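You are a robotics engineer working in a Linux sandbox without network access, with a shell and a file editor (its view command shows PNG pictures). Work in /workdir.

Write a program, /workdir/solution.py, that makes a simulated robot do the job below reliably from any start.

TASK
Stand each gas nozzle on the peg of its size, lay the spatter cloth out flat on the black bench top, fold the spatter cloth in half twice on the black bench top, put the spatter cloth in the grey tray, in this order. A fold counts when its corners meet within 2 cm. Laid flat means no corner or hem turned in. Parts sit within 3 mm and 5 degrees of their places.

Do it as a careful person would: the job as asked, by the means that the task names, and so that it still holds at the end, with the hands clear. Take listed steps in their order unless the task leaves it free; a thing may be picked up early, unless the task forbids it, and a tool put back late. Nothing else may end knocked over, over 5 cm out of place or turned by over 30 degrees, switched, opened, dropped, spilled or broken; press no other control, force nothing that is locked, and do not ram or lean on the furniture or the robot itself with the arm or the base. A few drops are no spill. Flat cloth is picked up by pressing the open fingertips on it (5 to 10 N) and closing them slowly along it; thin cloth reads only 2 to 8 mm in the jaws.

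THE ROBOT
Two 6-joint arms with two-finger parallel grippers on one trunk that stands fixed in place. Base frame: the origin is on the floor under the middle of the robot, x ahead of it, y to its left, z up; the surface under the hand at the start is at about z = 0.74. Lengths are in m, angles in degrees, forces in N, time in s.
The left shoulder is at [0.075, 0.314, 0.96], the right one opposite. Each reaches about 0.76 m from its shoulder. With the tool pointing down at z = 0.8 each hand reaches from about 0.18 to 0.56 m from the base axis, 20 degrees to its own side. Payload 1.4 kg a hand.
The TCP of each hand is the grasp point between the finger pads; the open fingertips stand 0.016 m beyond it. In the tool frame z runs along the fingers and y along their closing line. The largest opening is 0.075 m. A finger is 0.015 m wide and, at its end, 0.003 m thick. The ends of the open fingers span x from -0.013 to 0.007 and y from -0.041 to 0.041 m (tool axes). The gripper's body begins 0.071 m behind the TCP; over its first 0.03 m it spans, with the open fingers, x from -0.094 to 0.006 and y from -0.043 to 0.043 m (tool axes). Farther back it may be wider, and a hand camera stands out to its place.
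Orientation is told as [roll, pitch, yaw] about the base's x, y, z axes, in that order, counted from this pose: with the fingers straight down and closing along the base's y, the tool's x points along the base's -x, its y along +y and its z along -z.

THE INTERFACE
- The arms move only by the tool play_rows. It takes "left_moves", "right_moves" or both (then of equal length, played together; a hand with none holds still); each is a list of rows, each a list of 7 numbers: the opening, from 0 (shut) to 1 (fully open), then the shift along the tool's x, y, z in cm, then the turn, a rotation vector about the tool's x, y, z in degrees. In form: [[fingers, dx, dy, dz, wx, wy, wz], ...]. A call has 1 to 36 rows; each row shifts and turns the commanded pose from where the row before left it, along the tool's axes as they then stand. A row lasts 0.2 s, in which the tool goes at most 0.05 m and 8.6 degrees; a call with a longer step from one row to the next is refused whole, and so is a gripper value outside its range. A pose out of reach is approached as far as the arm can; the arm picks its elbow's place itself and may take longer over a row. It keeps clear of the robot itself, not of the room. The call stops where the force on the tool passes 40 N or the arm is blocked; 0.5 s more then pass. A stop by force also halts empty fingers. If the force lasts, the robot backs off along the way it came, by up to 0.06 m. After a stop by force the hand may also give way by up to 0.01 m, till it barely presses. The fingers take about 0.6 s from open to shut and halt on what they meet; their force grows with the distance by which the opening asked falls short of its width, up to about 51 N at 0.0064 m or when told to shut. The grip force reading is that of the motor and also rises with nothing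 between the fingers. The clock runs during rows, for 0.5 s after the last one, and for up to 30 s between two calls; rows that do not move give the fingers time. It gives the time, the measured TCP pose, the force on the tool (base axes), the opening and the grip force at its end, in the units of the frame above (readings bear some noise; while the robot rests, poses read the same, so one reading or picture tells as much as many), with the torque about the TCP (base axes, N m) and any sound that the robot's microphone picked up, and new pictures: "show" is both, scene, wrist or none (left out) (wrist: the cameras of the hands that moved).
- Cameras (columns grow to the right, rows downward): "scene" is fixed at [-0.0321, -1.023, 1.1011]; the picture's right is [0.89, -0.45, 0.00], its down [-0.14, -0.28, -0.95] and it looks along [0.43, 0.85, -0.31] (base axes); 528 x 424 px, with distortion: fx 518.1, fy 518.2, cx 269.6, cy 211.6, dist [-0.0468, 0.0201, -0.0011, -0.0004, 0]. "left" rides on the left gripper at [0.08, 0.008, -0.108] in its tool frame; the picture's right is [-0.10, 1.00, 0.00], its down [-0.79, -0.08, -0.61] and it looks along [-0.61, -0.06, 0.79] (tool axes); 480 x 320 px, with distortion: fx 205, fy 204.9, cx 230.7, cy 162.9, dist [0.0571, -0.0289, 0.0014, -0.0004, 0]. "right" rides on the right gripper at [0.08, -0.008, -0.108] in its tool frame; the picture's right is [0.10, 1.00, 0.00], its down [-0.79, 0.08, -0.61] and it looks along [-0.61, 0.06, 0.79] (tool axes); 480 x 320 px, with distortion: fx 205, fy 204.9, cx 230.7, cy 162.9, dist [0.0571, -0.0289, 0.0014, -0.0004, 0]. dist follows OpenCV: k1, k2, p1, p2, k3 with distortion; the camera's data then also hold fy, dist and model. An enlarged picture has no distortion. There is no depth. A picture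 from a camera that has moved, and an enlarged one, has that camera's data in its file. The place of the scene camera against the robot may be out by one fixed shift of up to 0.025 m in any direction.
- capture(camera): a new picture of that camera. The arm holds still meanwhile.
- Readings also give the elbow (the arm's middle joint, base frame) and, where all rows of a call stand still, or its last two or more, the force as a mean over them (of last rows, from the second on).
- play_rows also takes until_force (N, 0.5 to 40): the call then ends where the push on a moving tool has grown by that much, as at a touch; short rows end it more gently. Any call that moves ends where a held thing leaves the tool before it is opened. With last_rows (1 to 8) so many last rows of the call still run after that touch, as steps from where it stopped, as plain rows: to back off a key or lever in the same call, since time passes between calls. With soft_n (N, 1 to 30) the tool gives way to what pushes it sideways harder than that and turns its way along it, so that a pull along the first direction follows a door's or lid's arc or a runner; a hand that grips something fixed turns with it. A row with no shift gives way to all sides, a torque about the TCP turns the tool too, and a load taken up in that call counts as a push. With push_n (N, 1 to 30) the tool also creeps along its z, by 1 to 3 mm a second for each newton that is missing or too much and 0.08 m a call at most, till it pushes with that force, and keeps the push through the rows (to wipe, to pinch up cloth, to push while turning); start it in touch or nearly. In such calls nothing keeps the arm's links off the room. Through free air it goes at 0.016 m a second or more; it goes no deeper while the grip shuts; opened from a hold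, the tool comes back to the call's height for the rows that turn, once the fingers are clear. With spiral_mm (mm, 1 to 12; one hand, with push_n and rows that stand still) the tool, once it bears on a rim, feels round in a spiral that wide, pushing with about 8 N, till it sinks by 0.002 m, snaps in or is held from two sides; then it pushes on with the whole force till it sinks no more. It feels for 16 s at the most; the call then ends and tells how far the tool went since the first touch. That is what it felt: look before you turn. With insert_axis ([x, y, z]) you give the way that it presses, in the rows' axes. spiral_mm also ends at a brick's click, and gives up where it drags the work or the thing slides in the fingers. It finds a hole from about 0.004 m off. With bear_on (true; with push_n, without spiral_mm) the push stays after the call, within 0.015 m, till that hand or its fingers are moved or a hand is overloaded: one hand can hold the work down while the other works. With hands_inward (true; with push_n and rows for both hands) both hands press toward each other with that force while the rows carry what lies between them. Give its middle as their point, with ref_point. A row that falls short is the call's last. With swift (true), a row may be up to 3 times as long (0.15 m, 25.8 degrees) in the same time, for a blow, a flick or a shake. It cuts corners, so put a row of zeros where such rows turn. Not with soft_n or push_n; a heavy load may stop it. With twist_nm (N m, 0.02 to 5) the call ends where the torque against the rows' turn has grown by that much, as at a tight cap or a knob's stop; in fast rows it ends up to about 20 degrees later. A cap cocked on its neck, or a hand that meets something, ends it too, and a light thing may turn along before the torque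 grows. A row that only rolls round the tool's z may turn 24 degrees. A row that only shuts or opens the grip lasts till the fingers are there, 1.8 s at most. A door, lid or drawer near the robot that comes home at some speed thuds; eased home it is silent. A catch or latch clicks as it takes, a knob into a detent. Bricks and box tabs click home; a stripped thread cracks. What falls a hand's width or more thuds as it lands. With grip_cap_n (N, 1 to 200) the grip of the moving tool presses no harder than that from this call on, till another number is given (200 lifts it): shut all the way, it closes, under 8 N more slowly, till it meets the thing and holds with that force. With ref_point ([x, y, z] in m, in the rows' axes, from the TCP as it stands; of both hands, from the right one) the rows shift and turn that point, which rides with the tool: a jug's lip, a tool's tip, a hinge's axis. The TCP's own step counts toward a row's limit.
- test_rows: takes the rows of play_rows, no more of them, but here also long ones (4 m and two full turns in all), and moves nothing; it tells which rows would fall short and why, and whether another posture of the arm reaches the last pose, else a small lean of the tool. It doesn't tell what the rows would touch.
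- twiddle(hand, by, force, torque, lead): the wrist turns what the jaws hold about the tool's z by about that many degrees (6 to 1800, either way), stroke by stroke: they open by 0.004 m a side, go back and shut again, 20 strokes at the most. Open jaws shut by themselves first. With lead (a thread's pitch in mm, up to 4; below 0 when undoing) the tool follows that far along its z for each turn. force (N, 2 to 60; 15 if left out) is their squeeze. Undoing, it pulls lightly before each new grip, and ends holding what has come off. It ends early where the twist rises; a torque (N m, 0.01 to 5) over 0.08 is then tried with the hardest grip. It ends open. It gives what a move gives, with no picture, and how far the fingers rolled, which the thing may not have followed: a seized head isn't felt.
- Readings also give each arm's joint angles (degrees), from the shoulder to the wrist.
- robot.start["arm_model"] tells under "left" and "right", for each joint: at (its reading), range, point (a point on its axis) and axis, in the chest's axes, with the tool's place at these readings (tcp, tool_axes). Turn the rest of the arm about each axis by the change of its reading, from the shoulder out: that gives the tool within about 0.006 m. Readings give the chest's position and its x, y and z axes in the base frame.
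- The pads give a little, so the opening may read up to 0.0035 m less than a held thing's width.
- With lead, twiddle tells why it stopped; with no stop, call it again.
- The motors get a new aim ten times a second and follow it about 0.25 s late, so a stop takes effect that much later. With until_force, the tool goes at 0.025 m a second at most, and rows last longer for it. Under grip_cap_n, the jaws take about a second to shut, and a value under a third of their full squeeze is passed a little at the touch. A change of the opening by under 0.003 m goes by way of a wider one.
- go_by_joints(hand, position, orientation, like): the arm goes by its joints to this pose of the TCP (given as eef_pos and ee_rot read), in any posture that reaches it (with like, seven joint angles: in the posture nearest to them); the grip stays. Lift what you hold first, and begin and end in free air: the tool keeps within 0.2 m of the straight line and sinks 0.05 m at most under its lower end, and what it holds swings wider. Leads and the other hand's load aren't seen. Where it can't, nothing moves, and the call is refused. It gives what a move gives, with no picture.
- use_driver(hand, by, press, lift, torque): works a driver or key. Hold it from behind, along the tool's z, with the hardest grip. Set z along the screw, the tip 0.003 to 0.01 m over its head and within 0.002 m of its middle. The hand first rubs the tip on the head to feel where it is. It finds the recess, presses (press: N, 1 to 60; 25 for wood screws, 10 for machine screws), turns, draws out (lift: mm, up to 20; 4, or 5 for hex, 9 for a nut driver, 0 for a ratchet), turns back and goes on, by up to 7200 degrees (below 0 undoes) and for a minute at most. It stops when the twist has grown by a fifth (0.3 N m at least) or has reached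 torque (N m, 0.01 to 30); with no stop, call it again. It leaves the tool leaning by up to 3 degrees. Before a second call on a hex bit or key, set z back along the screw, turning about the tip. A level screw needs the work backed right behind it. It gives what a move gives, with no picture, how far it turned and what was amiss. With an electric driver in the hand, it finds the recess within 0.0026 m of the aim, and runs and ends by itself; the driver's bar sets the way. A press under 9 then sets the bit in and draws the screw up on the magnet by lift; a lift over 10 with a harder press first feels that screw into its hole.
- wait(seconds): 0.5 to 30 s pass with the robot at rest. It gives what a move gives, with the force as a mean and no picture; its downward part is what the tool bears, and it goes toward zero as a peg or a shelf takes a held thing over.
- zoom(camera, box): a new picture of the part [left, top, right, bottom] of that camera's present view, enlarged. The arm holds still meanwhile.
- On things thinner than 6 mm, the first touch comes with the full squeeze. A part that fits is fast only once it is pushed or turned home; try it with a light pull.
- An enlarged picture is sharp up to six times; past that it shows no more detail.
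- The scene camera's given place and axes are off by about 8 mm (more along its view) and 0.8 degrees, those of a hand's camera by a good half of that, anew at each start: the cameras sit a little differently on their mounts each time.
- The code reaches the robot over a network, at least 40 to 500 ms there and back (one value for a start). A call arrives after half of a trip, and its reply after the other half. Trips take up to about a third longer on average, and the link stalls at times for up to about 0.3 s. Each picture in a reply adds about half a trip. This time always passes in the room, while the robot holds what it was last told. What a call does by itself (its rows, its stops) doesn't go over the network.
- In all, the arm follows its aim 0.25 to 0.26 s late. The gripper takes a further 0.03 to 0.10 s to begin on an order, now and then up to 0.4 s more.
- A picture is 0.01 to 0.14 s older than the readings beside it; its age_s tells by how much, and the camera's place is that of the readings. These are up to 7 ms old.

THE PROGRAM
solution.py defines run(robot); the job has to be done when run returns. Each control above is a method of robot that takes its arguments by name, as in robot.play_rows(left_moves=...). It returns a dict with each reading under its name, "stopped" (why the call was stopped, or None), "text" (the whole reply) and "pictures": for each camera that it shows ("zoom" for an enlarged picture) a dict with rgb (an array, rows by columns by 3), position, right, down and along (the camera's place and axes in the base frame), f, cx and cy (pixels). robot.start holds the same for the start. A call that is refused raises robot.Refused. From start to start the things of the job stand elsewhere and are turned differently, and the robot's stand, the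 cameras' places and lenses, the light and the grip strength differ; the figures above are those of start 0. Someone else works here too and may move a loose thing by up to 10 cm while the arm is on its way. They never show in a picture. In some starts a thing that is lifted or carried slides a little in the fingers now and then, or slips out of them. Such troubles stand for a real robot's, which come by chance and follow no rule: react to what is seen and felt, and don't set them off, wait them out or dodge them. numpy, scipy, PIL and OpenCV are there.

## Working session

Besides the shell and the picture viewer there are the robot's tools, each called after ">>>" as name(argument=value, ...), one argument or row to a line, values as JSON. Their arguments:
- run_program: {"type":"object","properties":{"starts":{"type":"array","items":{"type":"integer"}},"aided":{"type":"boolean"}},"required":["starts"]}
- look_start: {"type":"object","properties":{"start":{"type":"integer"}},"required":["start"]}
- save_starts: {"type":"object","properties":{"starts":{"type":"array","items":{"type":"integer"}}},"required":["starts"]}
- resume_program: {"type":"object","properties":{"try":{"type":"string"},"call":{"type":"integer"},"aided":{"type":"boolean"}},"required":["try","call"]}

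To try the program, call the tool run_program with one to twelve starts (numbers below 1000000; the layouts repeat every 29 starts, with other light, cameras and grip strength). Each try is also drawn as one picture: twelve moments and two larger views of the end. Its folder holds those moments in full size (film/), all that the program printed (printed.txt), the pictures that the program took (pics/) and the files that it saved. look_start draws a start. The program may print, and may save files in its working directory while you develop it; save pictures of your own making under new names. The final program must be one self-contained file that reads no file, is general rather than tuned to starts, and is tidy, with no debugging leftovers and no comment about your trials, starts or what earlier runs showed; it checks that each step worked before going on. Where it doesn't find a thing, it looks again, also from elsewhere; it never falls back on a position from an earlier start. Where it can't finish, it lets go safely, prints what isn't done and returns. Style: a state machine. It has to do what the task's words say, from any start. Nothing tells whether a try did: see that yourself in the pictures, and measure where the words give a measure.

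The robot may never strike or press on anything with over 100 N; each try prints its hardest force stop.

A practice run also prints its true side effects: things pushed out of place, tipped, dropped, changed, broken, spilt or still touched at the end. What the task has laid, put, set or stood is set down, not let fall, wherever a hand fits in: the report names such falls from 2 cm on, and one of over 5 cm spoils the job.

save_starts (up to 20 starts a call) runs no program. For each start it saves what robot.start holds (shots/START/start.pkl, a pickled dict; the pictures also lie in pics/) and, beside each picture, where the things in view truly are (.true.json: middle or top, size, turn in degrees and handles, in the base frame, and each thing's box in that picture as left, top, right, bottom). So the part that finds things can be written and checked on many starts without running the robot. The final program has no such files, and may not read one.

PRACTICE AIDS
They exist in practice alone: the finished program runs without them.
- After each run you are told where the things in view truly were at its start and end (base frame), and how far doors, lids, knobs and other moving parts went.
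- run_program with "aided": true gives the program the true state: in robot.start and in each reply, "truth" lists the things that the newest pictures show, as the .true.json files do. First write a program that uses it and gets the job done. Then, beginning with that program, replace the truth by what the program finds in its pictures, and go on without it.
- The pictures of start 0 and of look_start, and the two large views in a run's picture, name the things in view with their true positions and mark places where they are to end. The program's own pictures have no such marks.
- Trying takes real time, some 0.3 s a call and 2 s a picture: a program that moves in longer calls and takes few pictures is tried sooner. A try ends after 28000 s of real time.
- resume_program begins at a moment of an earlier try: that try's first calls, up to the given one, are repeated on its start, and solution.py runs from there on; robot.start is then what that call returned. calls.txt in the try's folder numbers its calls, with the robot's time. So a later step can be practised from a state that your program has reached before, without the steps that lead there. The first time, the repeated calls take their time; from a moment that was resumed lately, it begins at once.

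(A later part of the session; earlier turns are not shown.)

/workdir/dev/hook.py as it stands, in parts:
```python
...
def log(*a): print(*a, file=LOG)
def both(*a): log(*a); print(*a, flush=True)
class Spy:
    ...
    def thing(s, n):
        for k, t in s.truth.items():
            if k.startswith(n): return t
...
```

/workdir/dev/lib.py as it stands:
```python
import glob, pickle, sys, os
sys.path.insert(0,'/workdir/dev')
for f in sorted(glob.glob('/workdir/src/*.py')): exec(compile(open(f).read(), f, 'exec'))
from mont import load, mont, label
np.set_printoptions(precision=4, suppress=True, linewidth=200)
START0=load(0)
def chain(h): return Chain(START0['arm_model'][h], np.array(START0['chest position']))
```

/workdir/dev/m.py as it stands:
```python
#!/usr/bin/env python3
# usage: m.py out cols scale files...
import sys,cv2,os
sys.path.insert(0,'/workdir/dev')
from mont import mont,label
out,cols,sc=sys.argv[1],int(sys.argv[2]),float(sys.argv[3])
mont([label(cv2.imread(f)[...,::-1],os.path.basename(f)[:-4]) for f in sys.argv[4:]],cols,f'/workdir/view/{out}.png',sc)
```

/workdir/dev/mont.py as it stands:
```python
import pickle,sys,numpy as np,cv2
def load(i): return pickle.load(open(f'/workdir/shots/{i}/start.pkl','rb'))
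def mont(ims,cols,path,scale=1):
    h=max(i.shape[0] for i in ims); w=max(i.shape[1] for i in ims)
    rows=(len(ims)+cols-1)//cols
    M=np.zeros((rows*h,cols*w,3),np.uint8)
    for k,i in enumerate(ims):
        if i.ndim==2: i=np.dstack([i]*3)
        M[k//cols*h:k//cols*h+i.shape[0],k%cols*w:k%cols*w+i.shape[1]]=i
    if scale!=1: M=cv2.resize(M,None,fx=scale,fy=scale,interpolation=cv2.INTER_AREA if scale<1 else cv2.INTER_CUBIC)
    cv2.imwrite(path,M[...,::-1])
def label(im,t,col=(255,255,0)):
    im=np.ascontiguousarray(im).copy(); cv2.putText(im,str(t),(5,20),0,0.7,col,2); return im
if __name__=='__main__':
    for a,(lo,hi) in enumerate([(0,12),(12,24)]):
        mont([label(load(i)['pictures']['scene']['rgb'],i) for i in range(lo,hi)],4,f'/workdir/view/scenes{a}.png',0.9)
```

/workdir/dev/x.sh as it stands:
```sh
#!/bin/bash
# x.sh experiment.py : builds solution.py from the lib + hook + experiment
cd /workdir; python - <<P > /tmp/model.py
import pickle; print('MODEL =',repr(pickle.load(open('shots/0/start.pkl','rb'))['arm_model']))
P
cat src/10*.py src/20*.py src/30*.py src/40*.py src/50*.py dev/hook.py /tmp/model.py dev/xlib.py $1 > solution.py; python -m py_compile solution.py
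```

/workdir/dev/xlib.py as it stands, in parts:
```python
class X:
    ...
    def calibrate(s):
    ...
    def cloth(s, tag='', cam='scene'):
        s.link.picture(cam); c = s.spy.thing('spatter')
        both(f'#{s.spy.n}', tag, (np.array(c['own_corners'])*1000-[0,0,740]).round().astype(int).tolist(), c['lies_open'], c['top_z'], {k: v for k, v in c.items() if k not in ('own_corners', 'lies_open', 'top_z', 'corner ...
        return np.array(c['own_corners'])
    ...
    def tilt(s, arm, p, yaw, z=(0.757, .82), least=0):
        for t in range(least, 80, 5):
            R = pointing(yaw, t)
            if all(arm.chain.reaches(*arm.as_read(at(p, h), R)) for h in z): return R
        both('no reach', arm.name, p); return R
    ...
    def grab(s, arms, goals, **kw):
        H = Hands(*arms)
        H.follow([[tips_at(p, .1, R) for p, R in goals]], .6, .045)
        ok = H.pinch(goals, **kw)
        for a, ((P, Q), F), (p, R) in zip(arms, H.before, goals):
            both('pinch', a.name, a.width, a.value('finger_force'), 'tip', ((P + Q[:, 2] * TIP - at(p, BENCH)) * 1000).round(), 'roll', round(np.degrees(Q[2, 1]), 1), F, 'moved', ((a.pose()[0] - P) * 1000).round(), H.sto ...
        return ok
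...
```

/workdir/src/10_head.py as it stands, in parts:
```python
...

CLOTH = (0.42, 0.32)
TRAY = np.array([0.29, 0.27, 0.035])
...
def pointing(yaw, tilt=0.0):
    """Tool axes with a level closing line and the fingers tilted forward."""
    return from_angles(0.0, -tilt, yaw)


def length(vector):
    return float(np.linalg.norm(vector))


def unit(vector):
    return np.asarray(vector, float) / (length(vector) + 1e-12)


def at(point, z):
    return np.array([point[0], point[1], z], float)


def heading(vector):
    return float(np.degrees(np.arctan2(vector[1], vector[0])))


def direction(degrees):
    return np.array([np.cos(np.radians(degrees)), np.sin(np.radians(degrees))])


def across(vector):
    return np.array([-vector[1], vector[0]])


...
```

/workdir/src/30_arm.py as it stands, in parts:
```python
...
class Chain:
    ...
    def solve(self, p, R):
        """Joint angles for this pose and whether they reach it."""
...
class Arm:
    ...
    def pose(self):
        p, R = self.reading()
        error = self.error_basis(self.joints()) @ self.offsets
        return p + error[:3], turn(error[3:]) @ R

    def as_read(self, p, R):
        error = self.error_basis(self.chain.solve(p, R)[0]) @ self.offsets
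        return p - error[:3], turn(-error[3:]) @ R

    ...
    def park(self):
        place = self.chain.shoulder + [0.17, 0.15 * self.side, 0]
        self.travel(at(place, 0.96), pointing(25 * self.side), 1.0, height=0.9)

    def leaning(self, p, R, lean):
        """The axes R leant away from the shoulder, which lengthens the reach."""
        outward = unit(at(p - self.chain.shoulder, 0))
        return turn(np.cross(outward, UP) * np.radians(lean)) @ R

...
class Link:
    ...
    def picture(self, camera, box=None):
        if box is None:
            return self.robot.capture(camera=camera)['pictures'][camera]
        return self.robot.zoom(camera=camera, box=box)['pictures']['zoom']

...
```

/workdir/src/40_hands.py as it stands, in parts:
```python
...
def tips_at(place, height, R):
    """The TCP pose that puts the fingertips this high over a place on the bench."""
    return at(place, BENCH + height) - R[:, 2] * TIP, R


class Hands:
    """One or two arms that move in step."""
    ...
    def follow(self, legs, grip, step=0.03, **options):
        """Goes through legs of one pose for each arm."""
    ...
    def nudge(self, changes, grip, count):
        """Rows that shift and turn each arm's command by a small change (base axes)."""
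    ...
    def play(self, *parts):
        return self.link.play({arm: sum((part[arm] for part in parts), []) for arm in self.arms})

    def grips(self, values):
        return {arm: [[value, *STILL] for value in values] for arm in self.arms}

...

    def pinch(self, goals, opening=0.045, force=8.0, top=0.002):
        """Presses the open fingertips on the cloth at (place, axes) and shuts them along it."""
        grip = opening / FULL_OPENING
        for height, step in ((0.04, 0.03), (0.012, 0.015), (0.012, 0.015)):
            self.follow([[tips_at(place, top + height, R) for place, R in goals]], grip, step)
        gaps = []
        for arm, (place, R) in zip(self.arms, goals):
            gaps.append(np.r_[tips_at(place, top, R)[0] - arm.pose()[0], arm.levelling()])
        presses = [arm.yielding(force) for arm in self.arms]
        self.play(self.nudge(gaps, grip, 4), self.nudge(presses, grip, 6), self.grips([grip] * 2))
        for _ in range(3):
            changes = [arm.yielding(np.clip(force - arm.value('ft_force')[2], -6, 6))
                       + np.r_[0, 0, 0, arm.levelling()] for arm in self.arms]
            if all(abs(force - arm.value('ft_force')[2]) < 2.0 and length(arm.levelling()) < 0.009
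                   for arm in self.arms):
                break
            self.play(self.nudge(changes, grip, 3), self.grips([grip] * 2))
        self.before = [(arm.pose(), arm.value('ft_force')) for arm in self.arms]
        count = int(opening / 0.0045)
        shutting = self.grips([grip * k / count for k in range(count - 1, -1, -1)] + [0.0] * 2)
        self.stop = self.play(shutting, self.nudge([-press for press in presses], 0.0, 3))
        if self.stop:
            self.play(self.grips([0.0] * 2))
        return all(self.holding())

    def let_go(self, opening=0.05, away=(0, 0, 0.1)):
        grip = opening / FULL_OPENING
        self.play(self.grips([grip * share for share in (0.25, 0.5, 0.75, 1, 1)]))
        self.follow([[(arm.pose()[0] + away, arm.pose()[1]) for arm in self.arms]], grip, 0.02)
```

```bash
cd /workdir; cat runs/018_start24/printed.txt | cut -c1-260; ls runs/018_start24/pics; python dev/m.py a 3 1.0 runs/018_start24/pics/*scene.png
```

```text
#4 start [[464, -70, 4], [352, -252, 1], [384, -123, 2], [686, 163, 25]] 0.52 0.768 {}
pinch left 0.0024 49.4 tip [-2.  1.  2.] roll 0.1 [-0.7, 1.9, 9.4] moved [-1. -4.  3.] None
pinch right 0.0024 50.1 tip [ 2. -1. -2.] roll 0.0 [-0.6, 0.2, 6.6] moved [-1. -2.  1.] None
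#21 up [[679, 157, 390], [654, -214, 373], [644, -288, 178], [717, 132, 103]] 0.18 1.174 {}
#23 down [[330, 164, 2], [297, -216, 5], [592, -252, 11], [588, 186, 1]] 0.87 0.77 {}
#30 flat [[238, 178, 0], [291, -240, 1], [592, -252, 11], [588, 186, 1]] 0.93 0.766 {}
pinch left 0.002 50.3 tip [ 3. -1.  1.] roll -0.2 [-0.9, 0.0, 6.9] moved [ 7. -8.  4.] None
pinch right 0.0015 50.2 tip [-2. -0. -3.] roll -0.1 [-0.6, -0.4, 7.4] moved [4. 3. 3.] None
#40 fold1 down [[233, 187, -3], [271, -235, 1], [309, -213, 3], [251, 155, 10]] 0.43 0.778 {}
#47 fold1 [[234, 187, -5], [272, -236, 1], [322, -239, 4], [243, 170, 9]] 0.45 0.761 {}
real 399
000_left.json
000_left.png
000_right.json
000_right.png
000_scene.json
000_scene.png
001_left.json
001_left.png
002_right.json
002_right.png
004_scene.json
004_scene.png
028_scene.json
028_scene.png
031_scene.json
031_scene.png
032_left.json
032_left.png
033_right.json
033_right.png
037_left.json
037_left.png
038_right.json
038_right.png
039_scene.json
039_scene.png
052_scene.json
052_scene.png
053_left.json
053_left.png
054_right.json
054_right.png
058_left.json
058_left.png
059_right.json
059_right.png
060_scene.json
060_scene.png
```

View /workdir/view/a.png

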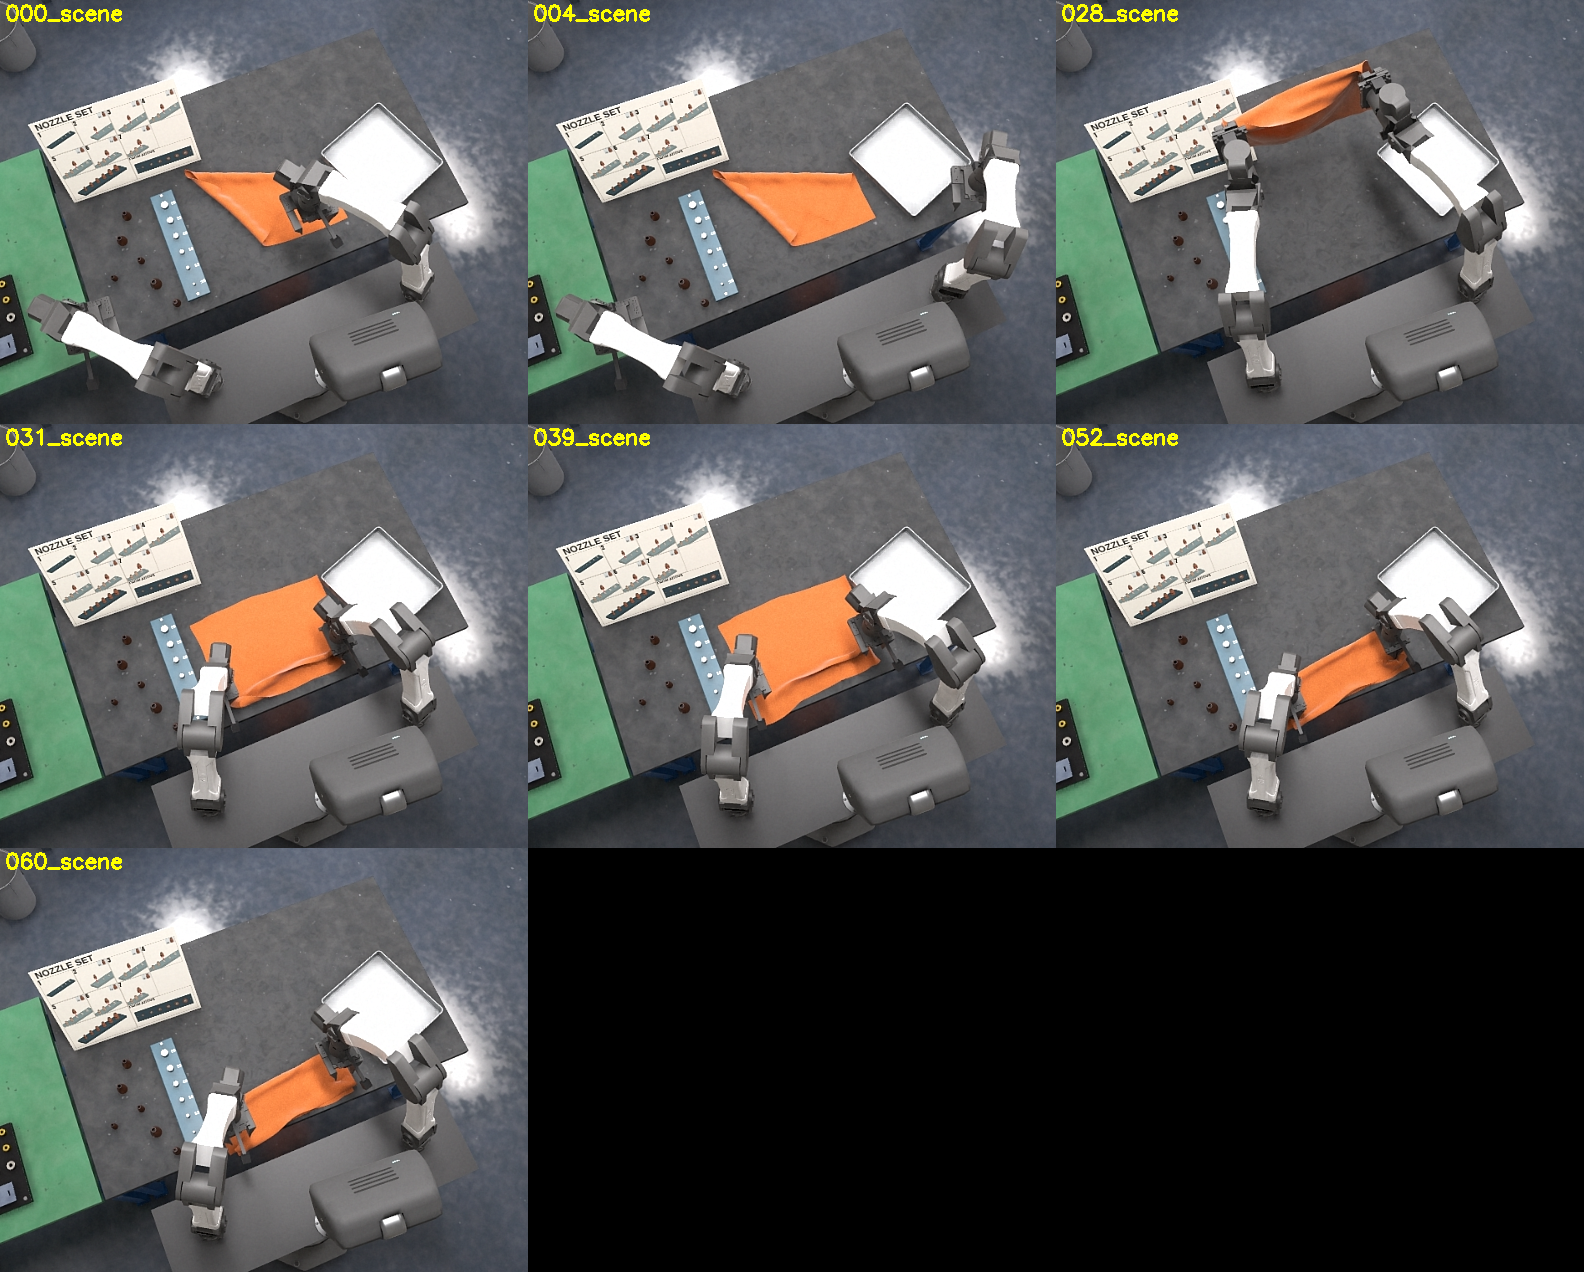

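View /workdir/runs/019_start1/pics/000_scene.png

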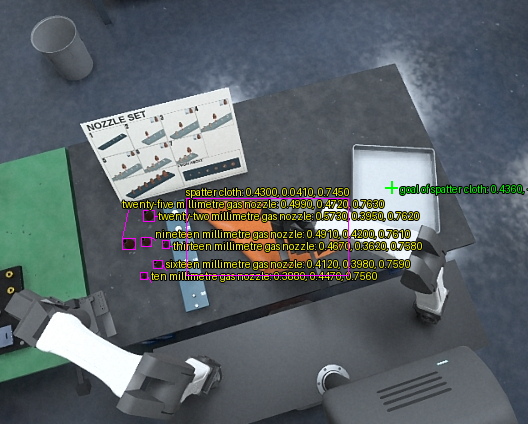

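```bash
cd /workdir; cat > dev/st2.py <<'E'
exec(open('dev/lib.py').read())
import json
def truth(i):
    T={}
    for f in glob.glob(f'shots/{i}/pics/*.true.json'):
        d=json.load(open(f))
        for t in (d if isinstance(d,list) else d.get('things',d)): T[t['name']+('F' if 'top' in t and 'tray' in t['name'] else '')]=t
    return T
if __name__=='__main__':
  for i in range(29):
    T=truth(i)
    if 'spatter cloth' not in T: print(i,'none'); continue
    c=np.array(T['spatter cloth']['own_corners'])[:,:2]; b=np.array(T['black bench top']['top'][:2]) if 'black bench top' in T else np.zeros(2)
    h=heading(c[3]-c[1])+38.5; u=direction(h); v=-across(u)
    loc=lambda p:(np.array([(p-c[1])@v,(p-c[1])@u])*1000).round().astype(int)
    tr=T.get('grey trayF'); te=None
    if tr:
        a=direction(tr['yaw']); cs=[np.array(tr['top'][:2])+a*sx*(tr['size'][0]/2+.008)+across(a)*sy*(tr['size'][1]/2+.008) for sx in(-1,1) for sy in (-1,1)]
        te=((max(cs,key=lambda p:p[1])-b)*1000).round()
    print(i,b,'c1',((c[1]-b)*1000).round(),'h',round(h),'diag',round(length(c[3]-c[1]),3),'c0',loc(c[0]),'c2',loc(c[2]),'c03',round(length(c[3]-c[0]),3),'c23',round(length(c[3]-c[2]),3),'c0true',((c[1]+u*.44-b)*1000).round(),'tray',te)
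E
python dev/st2.py
```

```text
0 [ 0.6  -0.03] c1 [-221. -252.] h 92 diag 0.533 c0 [110 183] c2 [ 31 130] c03 0.322 c23 0.416 c0true [-238.  188.] tray [-281. -269.]
1 [0.55 0.02] c1 [-244. -205.] h 96 diag 0.534 c0 [111 183] c2 [ 32 129] c03 0.322 c23 0.416 c0true [-292.  232.] tray [-207. -230.]
2 [ 0.55 -0.03] c1 [-256. -211.] h 97 diag 0.533 c0 [111 183] c2 [ 31 129] c03 0.322 c23 0.416 c0true [-311.  226.] tray [-250. -247.]
3 [0.6  0.07] c1 [-206. -218.] h 98 diag 0.532 c0 [110 183] c2 [ 31 129] c03 0.322 c23 0.416 c0true [-269.  217.] tray [  52. -243.]
4 [0.5  0.02] c1 [-297. -189.] h 93 diag 0.534 c0 [111 184] c2 [ 32 130] c03 0.322 c23 0.417 c0true [-319.  250.] tray [-196. -239.]
5 [ 0.6  -0.03] c1 [-294. -222.] h 88 diag 0.534 c0 [111 183] c2 [ 32 129] c03 0.322 c23 0.416 c0true [-277.  218.] tray [-264. -278.]
6 [0.6  0.07] c1 [-321. -186.] h 85 diag 0.533 c0 [110 183] c2 [ 31 129] c03 0.322 c23 0.416 c0true [-280.  252.] tray [-294. -305.]
7 [ 0.5  -0.08] c1 [-231. -194.] h 90 diag 0.534 c0 [106 185] c2 [ 28 130] c03 0.325 c23 0.419 c0true [-235.  246.] tray [-251. -253.]
8 [0.6  0.07] c1 [-316. -212.] h 84 diag 0.533 c0 [111 183] c2 [ 32 129] c03 0.322 c23 0.416 c0true [-272.  226.] tray [  62. -226.]
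9 [0.6  0.02] c1 [-260. -179.] h 92 diag 0.533 c0 [111 183] c2 [ 32 129] c03 0.322 c23 0.416 c0true [-273.  261.] tray [-159. -232.]
10 [ 0.6  -0.03] c1 [-333. -206.] h 83 diag 0.533 c0 [111 183] c2 [ 32 129] c03 0.322 c23 0.415 c0true [-277.  230.] tray [-232. -285.]
11 [ 0.6  -0.08] c1 [-264. -205.] h 84 diag 0.533 c0 [111 183] c2 [ 32 130] c03 0.322 c23 0.415 c0true [-220.  233.] tray [-248. -240.]
12 [ 0.6  -0.08] c1 [-217. -236.] h 98 diag 0.534 c0 [111 183] c2 [ 32 130] c03 0.323 c23 0.417 c0true [-279.  200.] tray [  75. -278.]
13 [0.6  0.12] c1 [-270. -215.] h 84 diag 0.534 c0 [107 186] c2 [ 28 130] c03 0.323 c23 0.419 c0true [-222.  222.] tray [-252. -235.]
14 [0.5  0.02] c1 [-313. -197.] h 87 diag 0.533 c0 [111 183] c2 [ 32 129] c03 0.322 c23 0.416 c0true [-289.  242.] tray [-216. -266.]
15 [ 0.5  -0.03] c1 [-286. -240.] h 94 diag 0.537 c0 [116 186] c2 [ 35 133] c03 0.321 c23 0.415 c0true [-320.  199.] tray [ -41. -233.]
16 [0.6  0.02] c1 [-277. -198.] h 95 diag 0.533 c0 [112 182] c2 [ 31 130] c03 0.322 c23 0.416 c0true [-319.  240.] tray [ -54. -227.]
17 [ 0.55 -0.08] c1 [-304. -175.] h 87 diag 0.533 c0 [110 183] c2 [ 31 129] c03 0.323 c23 0.416 c0true [-278.  264.] tray [  20. -233.]
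18 [ 0.55 -0.03] c1 [-261. -175.] h 83 diag 0.533 c0 [111 182] c2 [ 32 130] c03 0.322 c23 0.416 c0true [-209.  262.] tray [  41. -257.]
19 [0.55 0.02] c1 [-285. -189.] h 79 diag 0.532 c0 [106 186] c2 [ 28 131] c03 0.322 c23 0.416 c0true [-203.  243.] tray [-241. -269.]
20 [ 0.55 -0.03] c1 [-279. -192.] h 81 diag 0.532 c0 [108 184] c2 [ 30 130] c03 0.322 c23 0.415 c0true [-208.  242.] tray [  41. -274.]
21 [0.6  0.12] c1 [-249. -178.] h 84 diag 0.535 c0 [105 187] c2 [ 27 135] c03 0.324 c23 0.417 c0true [-199.  259.] tray [-185. -291.]
22 [0.5  0.02] c1 [-253. -212.] h 87 diag 0.533 c0 [111 183] c2 [ 32 130] c03 0.322 c23 0.416 c0true [-229.  227.] tray [-258. -268.]
23 [0.6  0.07] c1 [-292. -226.] h 96 diag 0.533 c0 [111 182] c2 [ 32 129] c03 0.322 c23 0.416 c0true [-337.  212.] tray [  62. -220.]
24 [ 0.6  -0.03] c1 [-248. -222.] h 90 diag 0.533 c0 [111 183] c2 [ 31 129] c03 0.322 c23 0.416 c0true [-245.  218.] tray [ -26. -223.]
25 [ 0.55 -0.08] c1 [-342. -161.] h 78 diag 0.533 c0 [111 183] c2 [ 32 130] c03 0.322 c23 0.416 c0true [-247.  269.] tray [ -50. -240.]
26 [ 0.5  -0.08] c1 [-268. -225.] h 87 diag 0.533 c0 [110 184] c2 [ 32 130] c03 0.322 c23 0.415 c0true [-243.  214.] tray [   1. -228.]
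27 [ 0.55 -0.13] c1 [-242. -219.] h 93 diag 0.534 c0 [110 184] c2 [ 32 130] c03 0.323 c23 0.417 c0true [-264.  220.] tray [ -28. -232.]
28 [0.6  0.02] c1 [-203. -248.] h 104 diag 0.536 c0 [116 186] c2 [ 32 134] c03 0.319 c23 0.415 c0true [-306.  180.] tray [-220. -232.]
```

```bash
cd /workdir; python - <<'E'
import re
s=open('src/10_head.py').read().replace('CLOTH = (0.42, 0.32)','CLOTH = (0.44, 0.35)'); open('src/10_head.py','w').write(s)
s=open('src/40_hands.py').read()
s=s.replace("def pinch(self, goals, opening=0.045, force=8.0, top=0.002):","def pinch(self, goals, opening=0.045, force=8.0, top=0.002, sweeps=None):")
s=s.replace("""        shutting = self.grips([grip * k / count for k in range(count - 1, -1, -1)] + [0.0] * 2)
        self.stop = self.play(shutting, self.nudge([-press for press in presses], 0.0, 3))
""","""        sweeps = sweeps or [np.zeros(2)] * len(self.arms)
        shutting = self.nudge([np.r_[sweep * opening / 2, 0, 0, 0, 0] for sweep in sweeps], 0.0, count)
        for arm, rows in shutting.items():
            shutting[arm] = [[grip * (1 - (k + 1) / count), *row[1:]] for k, row in enumerate(rows)]
        self.stop = self.play(shutting, self.grips([0.0] * 2),
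                              self.nudge([-press for press in presses], 0.0, 3))
""")
open('src/40_hands.py','w').write(s)
E
cat > dev/x7.py <<'E'
def reach(x, arm, place, h, yaw):
    for lean in range(0, 70, 5):
        R = arm.leaning(at(place, 0), pointing(yaw), lean); p = tips_at(place, h, R)[0]
        j, ok = arm.chain.solve(*arm.as_read(p, R))
        if ok and j[2] > np.radians(42) and np.minimum(j - arm.chain.low, arm.chain.high - j).min() > .07: return p, R
    both('no reach', place, h, yaw); return p, R
def turn_flap(x, arm, p, yaw, q, yaw2, sweep=None, end=.015):
    H = Hands(arm)
    R = x.tilt(arm, p, yaw)
    if not x.grab([arm], [(p, R)], top=.004, sweeps=sweep): return False
    p = arm.pose()[0][:2]; D = length(q - p); legs = []
    for s, h in ((.02, .1), (.15, .3), (.5, .42), (.82, .25), (1, 0)):
        legs.append([reach(x, arm, p + s * (q - p), max(end, h * D), yaw + s * (yaw2 - yaw))])
    H.follow(legs, 0, .025); x.cloth('turned'); x.link.picture(arm.name)
    H.let_go(away=(0, 0, .12)); x.link.picture(arm.name)
    return True
def drag(x, c, goal):
    L, R = x.L, x.R; H = Hands(L, R)
    ey = unit(c[0] - c[1]); ex = -across(ey); yaw = heading(ex)
    pl, pr = c[0] - ey * .032 + ex * .014, c[1] + ey * .032 + ex * .014
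    if not x.grab([L, R], [(pl, x.tilt(L, pl, yaw)), (pr, x.tilt(R, pr, yaw))], sweeps=[-ey, ey]): return False
    a, b = L.pose()[0][:2], R.pose()[0][:2]; w = length(a - b) / 2; both('half', w)
    g = np.array(goal) + [.014, 0]
    H.follow([(tips_at(a, .03, pointing(yaw)), tips_at(b, .03, pointing(yaw))),
              (tips_at(g + [0, w], .015, pointing(0)), tips_at(g - [0, w], .015, pointing(0))),
              (tips_at(g + [0, w], .005, pointing(0)), tips_at(g - [0, w], .005, pointing(0)))], 0, .015)
    x.cloth('dragged'); H.let_go(); return True
def flatten(x, B):
    L, R = x.L, x.R
    c = x.cloth('start')[:, :2]
    bx, by = x.spy.thing('black')['top'][:2]
    h = heading(c[3] - c[1]) + 38.5; ey = direction(h); ex = -across(ey)
    u = unit(c[3] - c[0]); v = across(u); t = c[1] + ey * .44
    if B: ok = turn_flap(x, L, c[0] + v * .032 + u * .014, heading(u), t - ey * .055 + ex * .014, h - 90, [v])
    else: ok = turn_flap(x, L, c[0] + u * .032 + v * .012, heading(u) - 90, t + ex * .04 - ey * .04, h - 180)
    if not ok: return
    c = x.cloth('c0 open')[:, :2]
    if length(c[0] - c[1]) < .38: return
    if not drag(x, c, (max(.215, bx - .325), by + .017)): return
    L.park(); c = x.cloth('placed')[:, :2]
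    ey = unit(c[0] - c[1]); ex = -across(ey); h = heading(ey)
    u = unit(c[3] - c[2]); v = -across(u); t = c[1] + ex * .35
    if B: ok = turn_flap(x, R, c[2] + v * .032 + u * .014, heading(u), t - ex * .055 + ey * .014, h, [v])
    else: ok = turn_flap(x, R, c[2] + u * .032 + v * .012, heading(u) - 90, t + ey * .04 - ex * .04, h - 90)
    R.park()
    return x.cloth('flat')[:, :2]
def go(x):
    x.calibrate(); x.R.park()
    flatten(x, x.k in (24, 21, 28))
E
dev/x.sh dev/x7.py
```

```text
(no output)
```

>>> run_program(
  starts=[1,14,3,24,21,28],
  aided=true,
)

```text
start 1: the program ran to its end; ended at 34 s after 17 calls; force stops 0; side effects: none; picture: runs/020_start1/film.png
truly, at the start (base frame, m): ten millimetre gas nozzle middle [0.388, 0.447, 0.756], turned -37.0 degrees; thirteen millimetre gas nozzle middle [0.467, 0.362, 0.758], turned -84.0 degrees; sixteen millimetre gas nozzle middle [0.412, 0.398, 0.759], turned -49.0 degrees; nineteen millimetre gas nozzle middle [0.491, 0.42, 0.761], turned -2.0 degrees; twenty-two millimetre gas nozzle middle [0.573, 0.395, 0.762], turned 152.0 degrees; twenty-five millimetre gas nozzle middle [0.499, 0.472, 0.763], turned 113.0 degrees; spatter cloth middle [0.43, 0.041, 0.745], its own corners [[0.397, 0.009, 0.744], [0.306, -0.185, 0.741], [0.324, -0.053, 0.742], [0.591, 0.266, 0.765]], 51% lying open; black bench top top [0.55, 0.02, 0.74], turned -90.0 degrees; grey tray top [0.436, -0.385, 0.744], turned -109.0 degrees
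truly, at the end (base frame, m): ten millimetre gas nozzle middle [0.388, 0.447, 0.756], turned -37.0 degrees; thirteen millimetre gas nozzle middle [0.467, 0.362, 0.758], turned -84.0 degrees; sixteen millimetre gas nozzle middle [0.412, 0.398, 0.759], turned -49.0 degrees; nineteen millimetre gas nozzle middle [0.491, 0.42, 0.761], turned -2.0 degrees; twenty-two millimetre gas nozzle middle [0.573, 0.395, 0.762], turned 152.0 degrees; twenty-five millimetre gas nozzle middle [0.499, 0.472, 0.763], turned 113.0 degrees; spatter cloth middle [0.398, 0.083, 0.744], its own corners [[0.273, 0.185, 0.746], [0.268, -0.142, 0.741], [0.296, -0.009, 0.742], [0.585, 0.265, 0.762]], 63% lying open; black bench top top [0.55, 0.02, 0.74], turned -90.0 degrees; grey tray top [0.436, -0.385, 0.744], turned -109.0 degrees; grey tray middle [0.436, -0.385, 0.757], turned -109.0 degrees; nozzle leaflet middle [0.73, 0.261, 0.873], turned -90.0 degrees
#4 start [[397, 9, 4], [306, -185, 1], [324, -53, 2], [591, 266, 25]] 0.51 0.768 {}
pinch left 0.0025 21.6 tip [-1.  0.  2.] roll 0.0 [1.0, -0.6, 9.7] moved [0. 0. 1.] None
#12 turned [[293, 199, 2], [268, -142, 1], [296, -9, 2], [585, 266, 22]] 0.6 0.772 {}
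#17 c0 open [[273, 185, 6], [268, -142, 1], [296, -9, 2], [585, 265, 22]] 0.63 0.768 {}
real 96

start 14: the program ran to its end; ended at 35 s after 17 calls; force stops 0; side effects: none; picture: runs/020_start14/film.png
truly, at the start (base frame, m): ten millimetre gas nozzle middle [0.405, 0.496, 0.756], turned 58.0 degrees; thirteen millimetre gas nozzle middle [0.295, 0.395, 0.758], turned -3.0 degrees; sixteen millimetre gas nozzle middle [0.34, 0.44, 0.759], turned -85.0 degrees; nineteen millimetre gas nozzle middle [0.488, 0.425, 0.761], turned 105.0 degrees; twenty-two millimetre gas nozzle middle [0.538, 0.446, 0.762], turned 90.0 degrees; twenty-five millimetre gas nozzle middle [0.411, 0.404, 0.763], turned 34.0 degrees; spatter cloth middle [0.346, 0.026, 0.745], its own corners [[0.308, 0.0, 0.744], [0.187, -0.177, 0.741], [0.226, -0.05, 0.742], [0.541, 0.222, 0.765]], 52% lying open; black bench top top [0.5, 0.02, 0.74], turned -90.0 degrees; grey tray top [0.422, -0.388, 0.744], turned -93.0 degrees; wide bush middle [0.345, 0.84, 0.757], turned -90.0 degrees; corner boss middle [0.4, 0.84, 0.757], turned -90.0 degrees; wide bush middle [0.345, 0.89, 0.757], turned -90.0 degrees
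truly, at the end (base frame, m): ten millimetre gas nozzle middle [0.405, 0.496, 0.756], turned 58.0 degrees; thirteen millimetre gas nozzle middle [0.295, 0.395, 0.758], turned -3.0 degrees; sixteen millimetre gas nozzle middle [0.34, 0.44, 0.759], turned -85.0 degrees; nineteen millimetre gas nozzle middle [0.488, 0.425, 0.761], turned 105.0 degrees; twenty-two millimetre gas nozzle middle [0.538, 0.446, 0.762], turned 90.0 degrees; twenty-five millimetre gas nozzle middle [0.411, 0.404, 0.763], turned 34.0 degrees; spatter cloth middle [0.33, 0.069, 0.744], its own corners [[0.205, 0.222, 0.745], [0.169, -0.139, 0.741], [0.214, -0.012, 0.742], [0.533, 0.244, 0.759]], 65% lying open; black bench top top [0.5, 0.02, 0.74], turned -90.0 degrees; grey tray top [0.422, -0.388, 0.744], turned -93.0 degrees; grey tray middle [0.422, -0.388, 0.757], turned -93.0 degrees
#4 start [[308, 0, 4], [187, -177, 1], [226, -50, 2], [541, 222, 25]] 0.52 0.768 {}
pinch left 0.002 18.8 tip [-1.  1. -0.] roll -0.0 [0.3, 0.7, 6.9] moved [-0.  2.  2.] None
#12 turned [[247, 202, 3], [169, -139, 1], [214, -12, 2], [527, 247, 17]] 0.62 0.779 {}
#17 c0 open [[205, 222, 5], [169, -139, 1], [214, -12, 2], [533, 244, 19]] 0.65 0.771 {}
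real 94

start 3: the program ran to its end; ended at 107 s after 59 calls; force stops 0; side effects: none; picture: runs/020_start3/film.png
truly, at the start (base frame, m): ten millimetre gas nozzle middle [0.576, 0.411, 0.756], turned 22.0 degrees; thirteen millimetre gas nozzle middle [0.347, 0.555, 0.758], turned 43.0 degrees; sixteen millimetre gas nozzle middle [0.516, 0.437, 0.759], turned 3.0 degrees; nineteen millimetre gas nozzle middle [0.486, 0.507, 0.761], turned 97.0 degrees; twenty-two millimetre gas nozzle middle [0.401, 0.509, 0.762], turned -118.0 degrees; twenty-five millimetre gas nozzle middle [0.506, 0.582, 0.763], turned 49.0 degrees; spatter cloth middle [0.509, 0.082, 0.745], its own corners [[0.477, 0.049, 0.744], [0.394, -0.148, 0.741], [0.406, -0.016, 0.742], [0.662, 0.312, 0.765]], 51% lying open; black bench top top [0.6, 0.07, 0.74], turned -90.0 degrees; grey tray top [0.519, -0.32, 0.744], turned -85.0 degrees
truly, at the end (base frame, m): ten millimetre gas nozzle middle [0.576, 0.411, 0.756], turned 22.0 degrees; sixteen millimetre gas nozzle middle [0.516, 0.437, 0.759], turned 3.0 degrees; nineteen millimetre gas nozzle middle [0.486, 0.507, 0.761], turned 97.0 degrees; twenty-two millimetre gas nozzle middle [0.401, 0.509, 0.762], turned -118.0 degrees; twenty-five millimetre gas nozzle middle [0.506, 0.582, 0.763], turned 49.0 degrees; spatter cloth middle [0.423, 0.107, 0.743], its own corners [[0.279, 0.302, 0.742], [0.279, -0.106, 0.741], [0.313, 0.017, 0.743], [0.615, 0.296, 0.766]], 68% lying open; black bench top top [0.6, 0.07, 0.74], turned -90.0 degrees; grey tray top [0.519, -0.32, 0.744], turned -85.0 degrees; grey tray middle [0.519, -0.32, 0.757], turned -85.0 degrees
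#26 start [[477, 49, 4], [394, -148, 1], [406, -16, 2], [662, 312, 25]] 0.51 0.768 {}
pinch left 0.0024 22.3 tip [-0. -1. -0.] roll 0.0 [0.9, 0.2, 9.6] moved [-2.  0.  2.] None
#34 turned [[397, 245, 1], [380, -133, 1], [398, 2, 2], [663, 315, 25]] 0.64 0.767 {}
#39 c0 open [[338, 298, 2], [379, -132, 1], [399, 1, 2], [668, 313, 26]] 0.68 0.768 {}
pinch left 0.0024 32.2 tip [-1.  1. -1.] roll -0.1 [-0.8, -0.3, 6.2] moved [  0. -17.   1.] None
pinch right 0.0016 29.1 tip [ 0. -1.  0.] roll -0.4 [-1.1, 0.2, 7.9] moved [-4. 15.  1.] None
half 0.1685166257486534
#47 dragged [[281, 270, 1], [294, -97, 14], [312, 20, 3], [611, 299, 27]] 0.65 0.769 {}
#51 placed [[279, 302, 2], [278, -110, 1], [311, 17, 2], [615, 296, 27]] 0.68 0.768 {}
pinch right 0.0 40.0 tip [ 1. -1.  2.] roll -0.0 [-0.4, 0.4, 7.7] moved [-3. -2.  1.] None
#59 flat [[279, 302, 2], [279, -106, 1], [313, 17, 3], [615, 296, 26]] 0.68 0.768 {}
real 237

start 24: the program ran to its end; ended at 20 s after 12 calls; force stops 0; side effects: none; picture: runs/020_start24/film.png
truly, at the start (base frame, m): ten millimetre gas nozzle middle [0.445, 0.476, 0.756], turned -54.0 degrees; thirteen millimetre gas nozzle middle [0.465, 0.385, 0.758], turned 42.0 degrees; sixteen millimetre gas nozzle middle [0.304, 0.328, 0.759], turned -142.0 degrees; nineteen millimetre gas nozzle middle [0.616, 0.382, 0.761], turned 107.0 degrees; twenty-two millimetre gas nozzle middle [0.546, 0.419, 0.762], turned 110.0 degrees; twenty-five millimetre gas nozzle middle [0.381, 0.366, 0.763], turned -153.0 degrees; spatter cloth middle [0.501, -0.042, 0.745], its own corners [[0.464, -0.07, 0.744], [0.352, -0.252, 0.741], [0.384, -0.123, 0.742], [0.686, 0.163, 0.765]], 52% lying open; black bench top top [0.6, -0.03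, 0.74], turned -90.0 degrees; grey tray top [0.484, -0.429, 0.744], turned -70.0 degrees; grey tray middle [0.484, -0.429, 0.757], turned -70.0 degrees; wide bush middle [0.445, 0.79, 0.757], turned -90.0 degrees
truly, at the end (base frame, m): ten millimetre gas nozzle middle [0.445, 0.476, 0.756], turned -54.0 degrees; thirteen millimetre gas nozzle middle [0.465, 0.385, 0.758], turned 42.0 degrees; sixteen millimetre gas nozzle middle [0.304, 0.328, 0.759], turned -142.0 degrees; nineteen millimetre gas nozzle middle [0.616, 0.382, 0.761], turned 107.0 degrees; twenty-two millimetre gas nozzle middle [0.546, 0.419, 0.762], turned 110.0 degrees; twenty-five millimetre gas nozzle middle [0.381, 0.366, 0.763], turned -153.0 degrees; spatter cloth middle [0.501, -0.042, 0.745], its own corners [[0.464, -0.07, 0.744], [0.352, -0.252, 0.741], [0.384, -0.123, 0.742], [0.686, 0.163, 0.765]], 52% lying open; black bench top top [0.6, -0.03, 0.74], turned -90.0 degrees; grey tray top [0.484, -0.429, 0.744], turned -70.0 degrees; grey tray middle [0.484, -0.429, 0.757], turned -70.0 degrees
#4 start [[464, -70, 4], [352, -252, 1], [384, -123, 2], [686, 163, 25]] 0.52 0.768 {}
no reach left [ 0.4505 -0.0378]
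pinch left 0.0 38.4 tip [-19.  33.  25.] roll 0.5 [3.6, 0.2, 8.7] moved [-10.   7.   9.] None
real 25

start 21: the program ran to its end; ended at 67 s after 37 calls; force stops 0; side effects: spatter cloth is still touched; picture: runs/020_start21/film.png
truly, at the start (base frame, m): ten millimetre gas nozzle middle [0.378, 0.471, 0.756], turned 170.0 degrees; thirteen millimetre gas nozzle middle [0.285, 0.463, 0.758], turned 46.0 degrees; sixteen millimetre gas nozzle middle [0.468, 0.596, 0.759], turned -119.0 degrees; nineteen millimetre gas nozzle middle [0.408, 0.623, 0.761], turned 20.0 degrees; twenty-two millimetre gas nozzle middle [0.387, 0.542, 0.762], turned 0.0 degrees; twenty-five millimetre gas nozzle middle [0.571, 0.507, 0.763], turned -29.0 degrees; spatter cloth middle [0.515, 0.141, 0.745], its own corners [[0.477, 0.116, 0.744], [0.351, -0.058, 0.741], [0.393, 0.073, 0.742], [0.729, 0.32, 0.752]], 52% lying open; black bench top top [0.6, 0.12, 0.74], turned -90.0 degrees; grey tray top [0.555, -0.311, 0.744], turned -92.0 degrees
truly, at the end (base frame, m): ten millimetre gas nozzle middle [0.378, 0.471, 0.756], turned 170.0 degrees; thirteen millimetre gas nozzle middle [0.285, 0.463, 0.758], turned 46.0 degrees; sixteen millimetre gas nozzle middle [0.468, 0.596, 0.759], turned -119.0 degrees; nineteen millimetre gas nozzle middle [0.408, 0.623, 0.761], turned 20.0 degrees; twenty-two millimetre gas nozzle middle [0.387, 0.542, 0.762], turned 0.0 degrees; twenty-five millimetre gas nozzle middle [0.571, 0.507, 0.763], turned -29.0 degrees; spatter cloth middle [0.507, 0.151, 0.745], its own corners [[0.46, 0.132, 0.746], [0.343, -0.047, 0.741], [0.382, 0.084, 0.742], [0.729, 0.319, 0.751]], 52% lying open; black bench top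 top [0.6, 0.12, 0.74], turned -90.0 degrees; grey tray top [0.555, -0.311, 0.744], turned -92.0 degrees; grey tray middle [0.555, -0.311, 0.757], turned -92.0 degrees; nozzle leaflet middle [0.823, 0.435, 0.873], turned -93.0 degrees
#28 start [[477, 116, 4], [351, -58, 1], [393, 73, 2], [729, 320, 12]] 0.52 0.768 {}
pinch left 0.0009 0.1 tip [-1.  2. -1.] roll -0.1 [0.1, 0.6, 5.0] moved [-13.  11.   2.] None
real 110

start 28: the program ran to its end; ended at 59 s after 40 calls; force stops 0; side effects: none; picture: runs/020_start28/film.png
truly, at the start (base frame, m): ten millimetre gas nozzle middle [0.365, 0.436, 0.756], turned 17.0 degrees; thirteen millimetre gas nozzle middle [0.541, 0.446, 0.758], turned 177.0 degrees; sixteen millimetre gas nozzle middle [0.304, 0.436, 0.759], turned -139.0 degrees; nineteen millimetre gas nozzle middle [0.586, 0.397, 0.761], turned -110.0 degrees; twenty-two millimetre gas nozzle middle [0.429, 0.44, 0.762], turned -164.0 degrees; twenty-five millimetre gas nozzle middle [0.559, 0.498, 0.763], turned 62.0 degrees; spatter cloth middle [0.492, 0.013, 0.745], its own corners [[0.466, -0.02, 0.744], [0.397, -0.228, 0.745], [0.397, -0.09, 0.742], [0.623, 0.258, 0.764]], 52% lying open; black bench top top [0.6, 0.02, 0.74], turned -90.0 degrees; grey tray top [0.488, -0.378, 0.744], turned -104.0 degrees; wide bush middle [0.445, 0.84, 0.757], turned -90.0 degrees
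truly, at the end (base frame, m): ten millimetre gas nozzle middle [0.365, 0.436, 0.756], turned 17.0 degrees; thirteen millimetre gas nozzle middle [0.541, 0.446, 0.758], turned 177.0 degrees; sixteen millimetre gas nozzle middle [0.304, 0.436, 0.759], turned -139.0 degrees; nineteen millimetre gas nozzle middle [0.586, 0.397, 0.761], turned -110.0 degrees; twenty-two millimetre gas nozzle middle [0.429, 0.44, 0.762], turned -164.0 degrees; twenty-five millimetre gas nozzle middle [0.559, 0.498, 0.763], turned 62.0 degrees; spatter cloth middle [0.473, 0.023, 0.744], its own corners [[0.304, 0.116, 0.762], [0.397, -0.229, 0.745], [0.388, -0.091, 0.742], [0.598, 0.259, 0.759]], 61% lying open; black bench top top [0.6, 0.02, 0.74], turned -90.0 degrees; grey tray top [0.488, -0.378, 0.744], turned -104.0 degrees; grey tray middle [0.488, -0.378, 0.757], turned -104.0 degrees
#24 start [[466, -20, 4], [397, -228, 5], [397, -90, 2], [623, 258, 24]] 0.52 0.767 {}
pinch left 0.0086 37.5 tip [-3.  3. -2.] roll -0.0 [0.6, -1.5, 10.1] moved [-13.   5.   2.] None
#35 turned [[299, 148, 21], [397, -229, 5], [388, -91, 2], [598, 258, 19]] 0.61 0.771 {}
#40 c0 open [[304, 116, 22], [397, -229, 5], [388, -91, 2], [598, 259, 19]] 0.61 0.77 {}
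real 133
```

```bash
cd /workdir; for k in 1 14 3 28; do ls runs/020_start$k/pics/*.png | xargs -n1 basename | tail -12 | tr '\n' ' '; echo; done; cat > dev/pk.py <<'E'
#!/usr/bin/env python3
# pk.py out cols scale run:idx,idx,... (indices into log.pkl pictures, negative ok; 'all' or a:b)
import sys,pickle,cv2,glob
sys.path.insert(0,'/workdir/dev')
from mont import mont,label
out,cols,sc=sys.argv[1],int(sys.argv[2]),float(sys.argv[3]); ims=[]
for a in sys.argv[4:]:
    run,sel=a.split('=')
    P=pickle.load(open(f'/workdir/runs/{run}/log.pkl','rb'))
    if ':' in sel: lo,hi=sel.split(':'); S=P[int(lo or 0):int(hi) if hi else None]
    elif sel[0]=='#': S=[p for p in P if p['n'] in map(int,sel[1:].split(','))]
    else: S=[P[int(i)] for i in sel.split(',')]
    for p in S:
        im=p['rgb']
        if im.shape[0]!=320: im=cv2.resize(im,(int(im.shape[1]*320/im.shape[0]),320),interpolation=cv2.INTER_AREA)
        ims.append(label(im.copy(),f"{run.split('start')[-1]} #{p['n']} {p['cam'][0]}"))
mont(ims,cols,f'/workdir/view/{out}.png',sc)
E
python dev/pk.py a 4 0.9 020_start1=-4: 020_start14=-4: 020_start28=-4: 020_start3=-7,-5,-4,-1
```

```text
000_left.png 000_right.png 000_scene.png 001_left.png 002_right.png 004_scene.png 014_scene.png 015_left.png 018_left.png 020_scene.png 
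000_left.png 000_right.png 000_scene.png 001_left.png 002_right.png 004_scene.png 014_scene.png 015_left.png 019_left.png 020_scene.png 
023_right.png 025_right.png 027_right.png 030_right.png 032_scene.png 042_scene.png 043_left.png 046_left.png 047_scene.png 057_scene.png 062_scene.png 072_scene.png 
011_left.png 013_left.png 015_left.png 019_right.png 022_right.png 024_right.png 026_right.png 029_scene.png 043_scene.png 044_left.png 047_left.png 048_scene.png 
```

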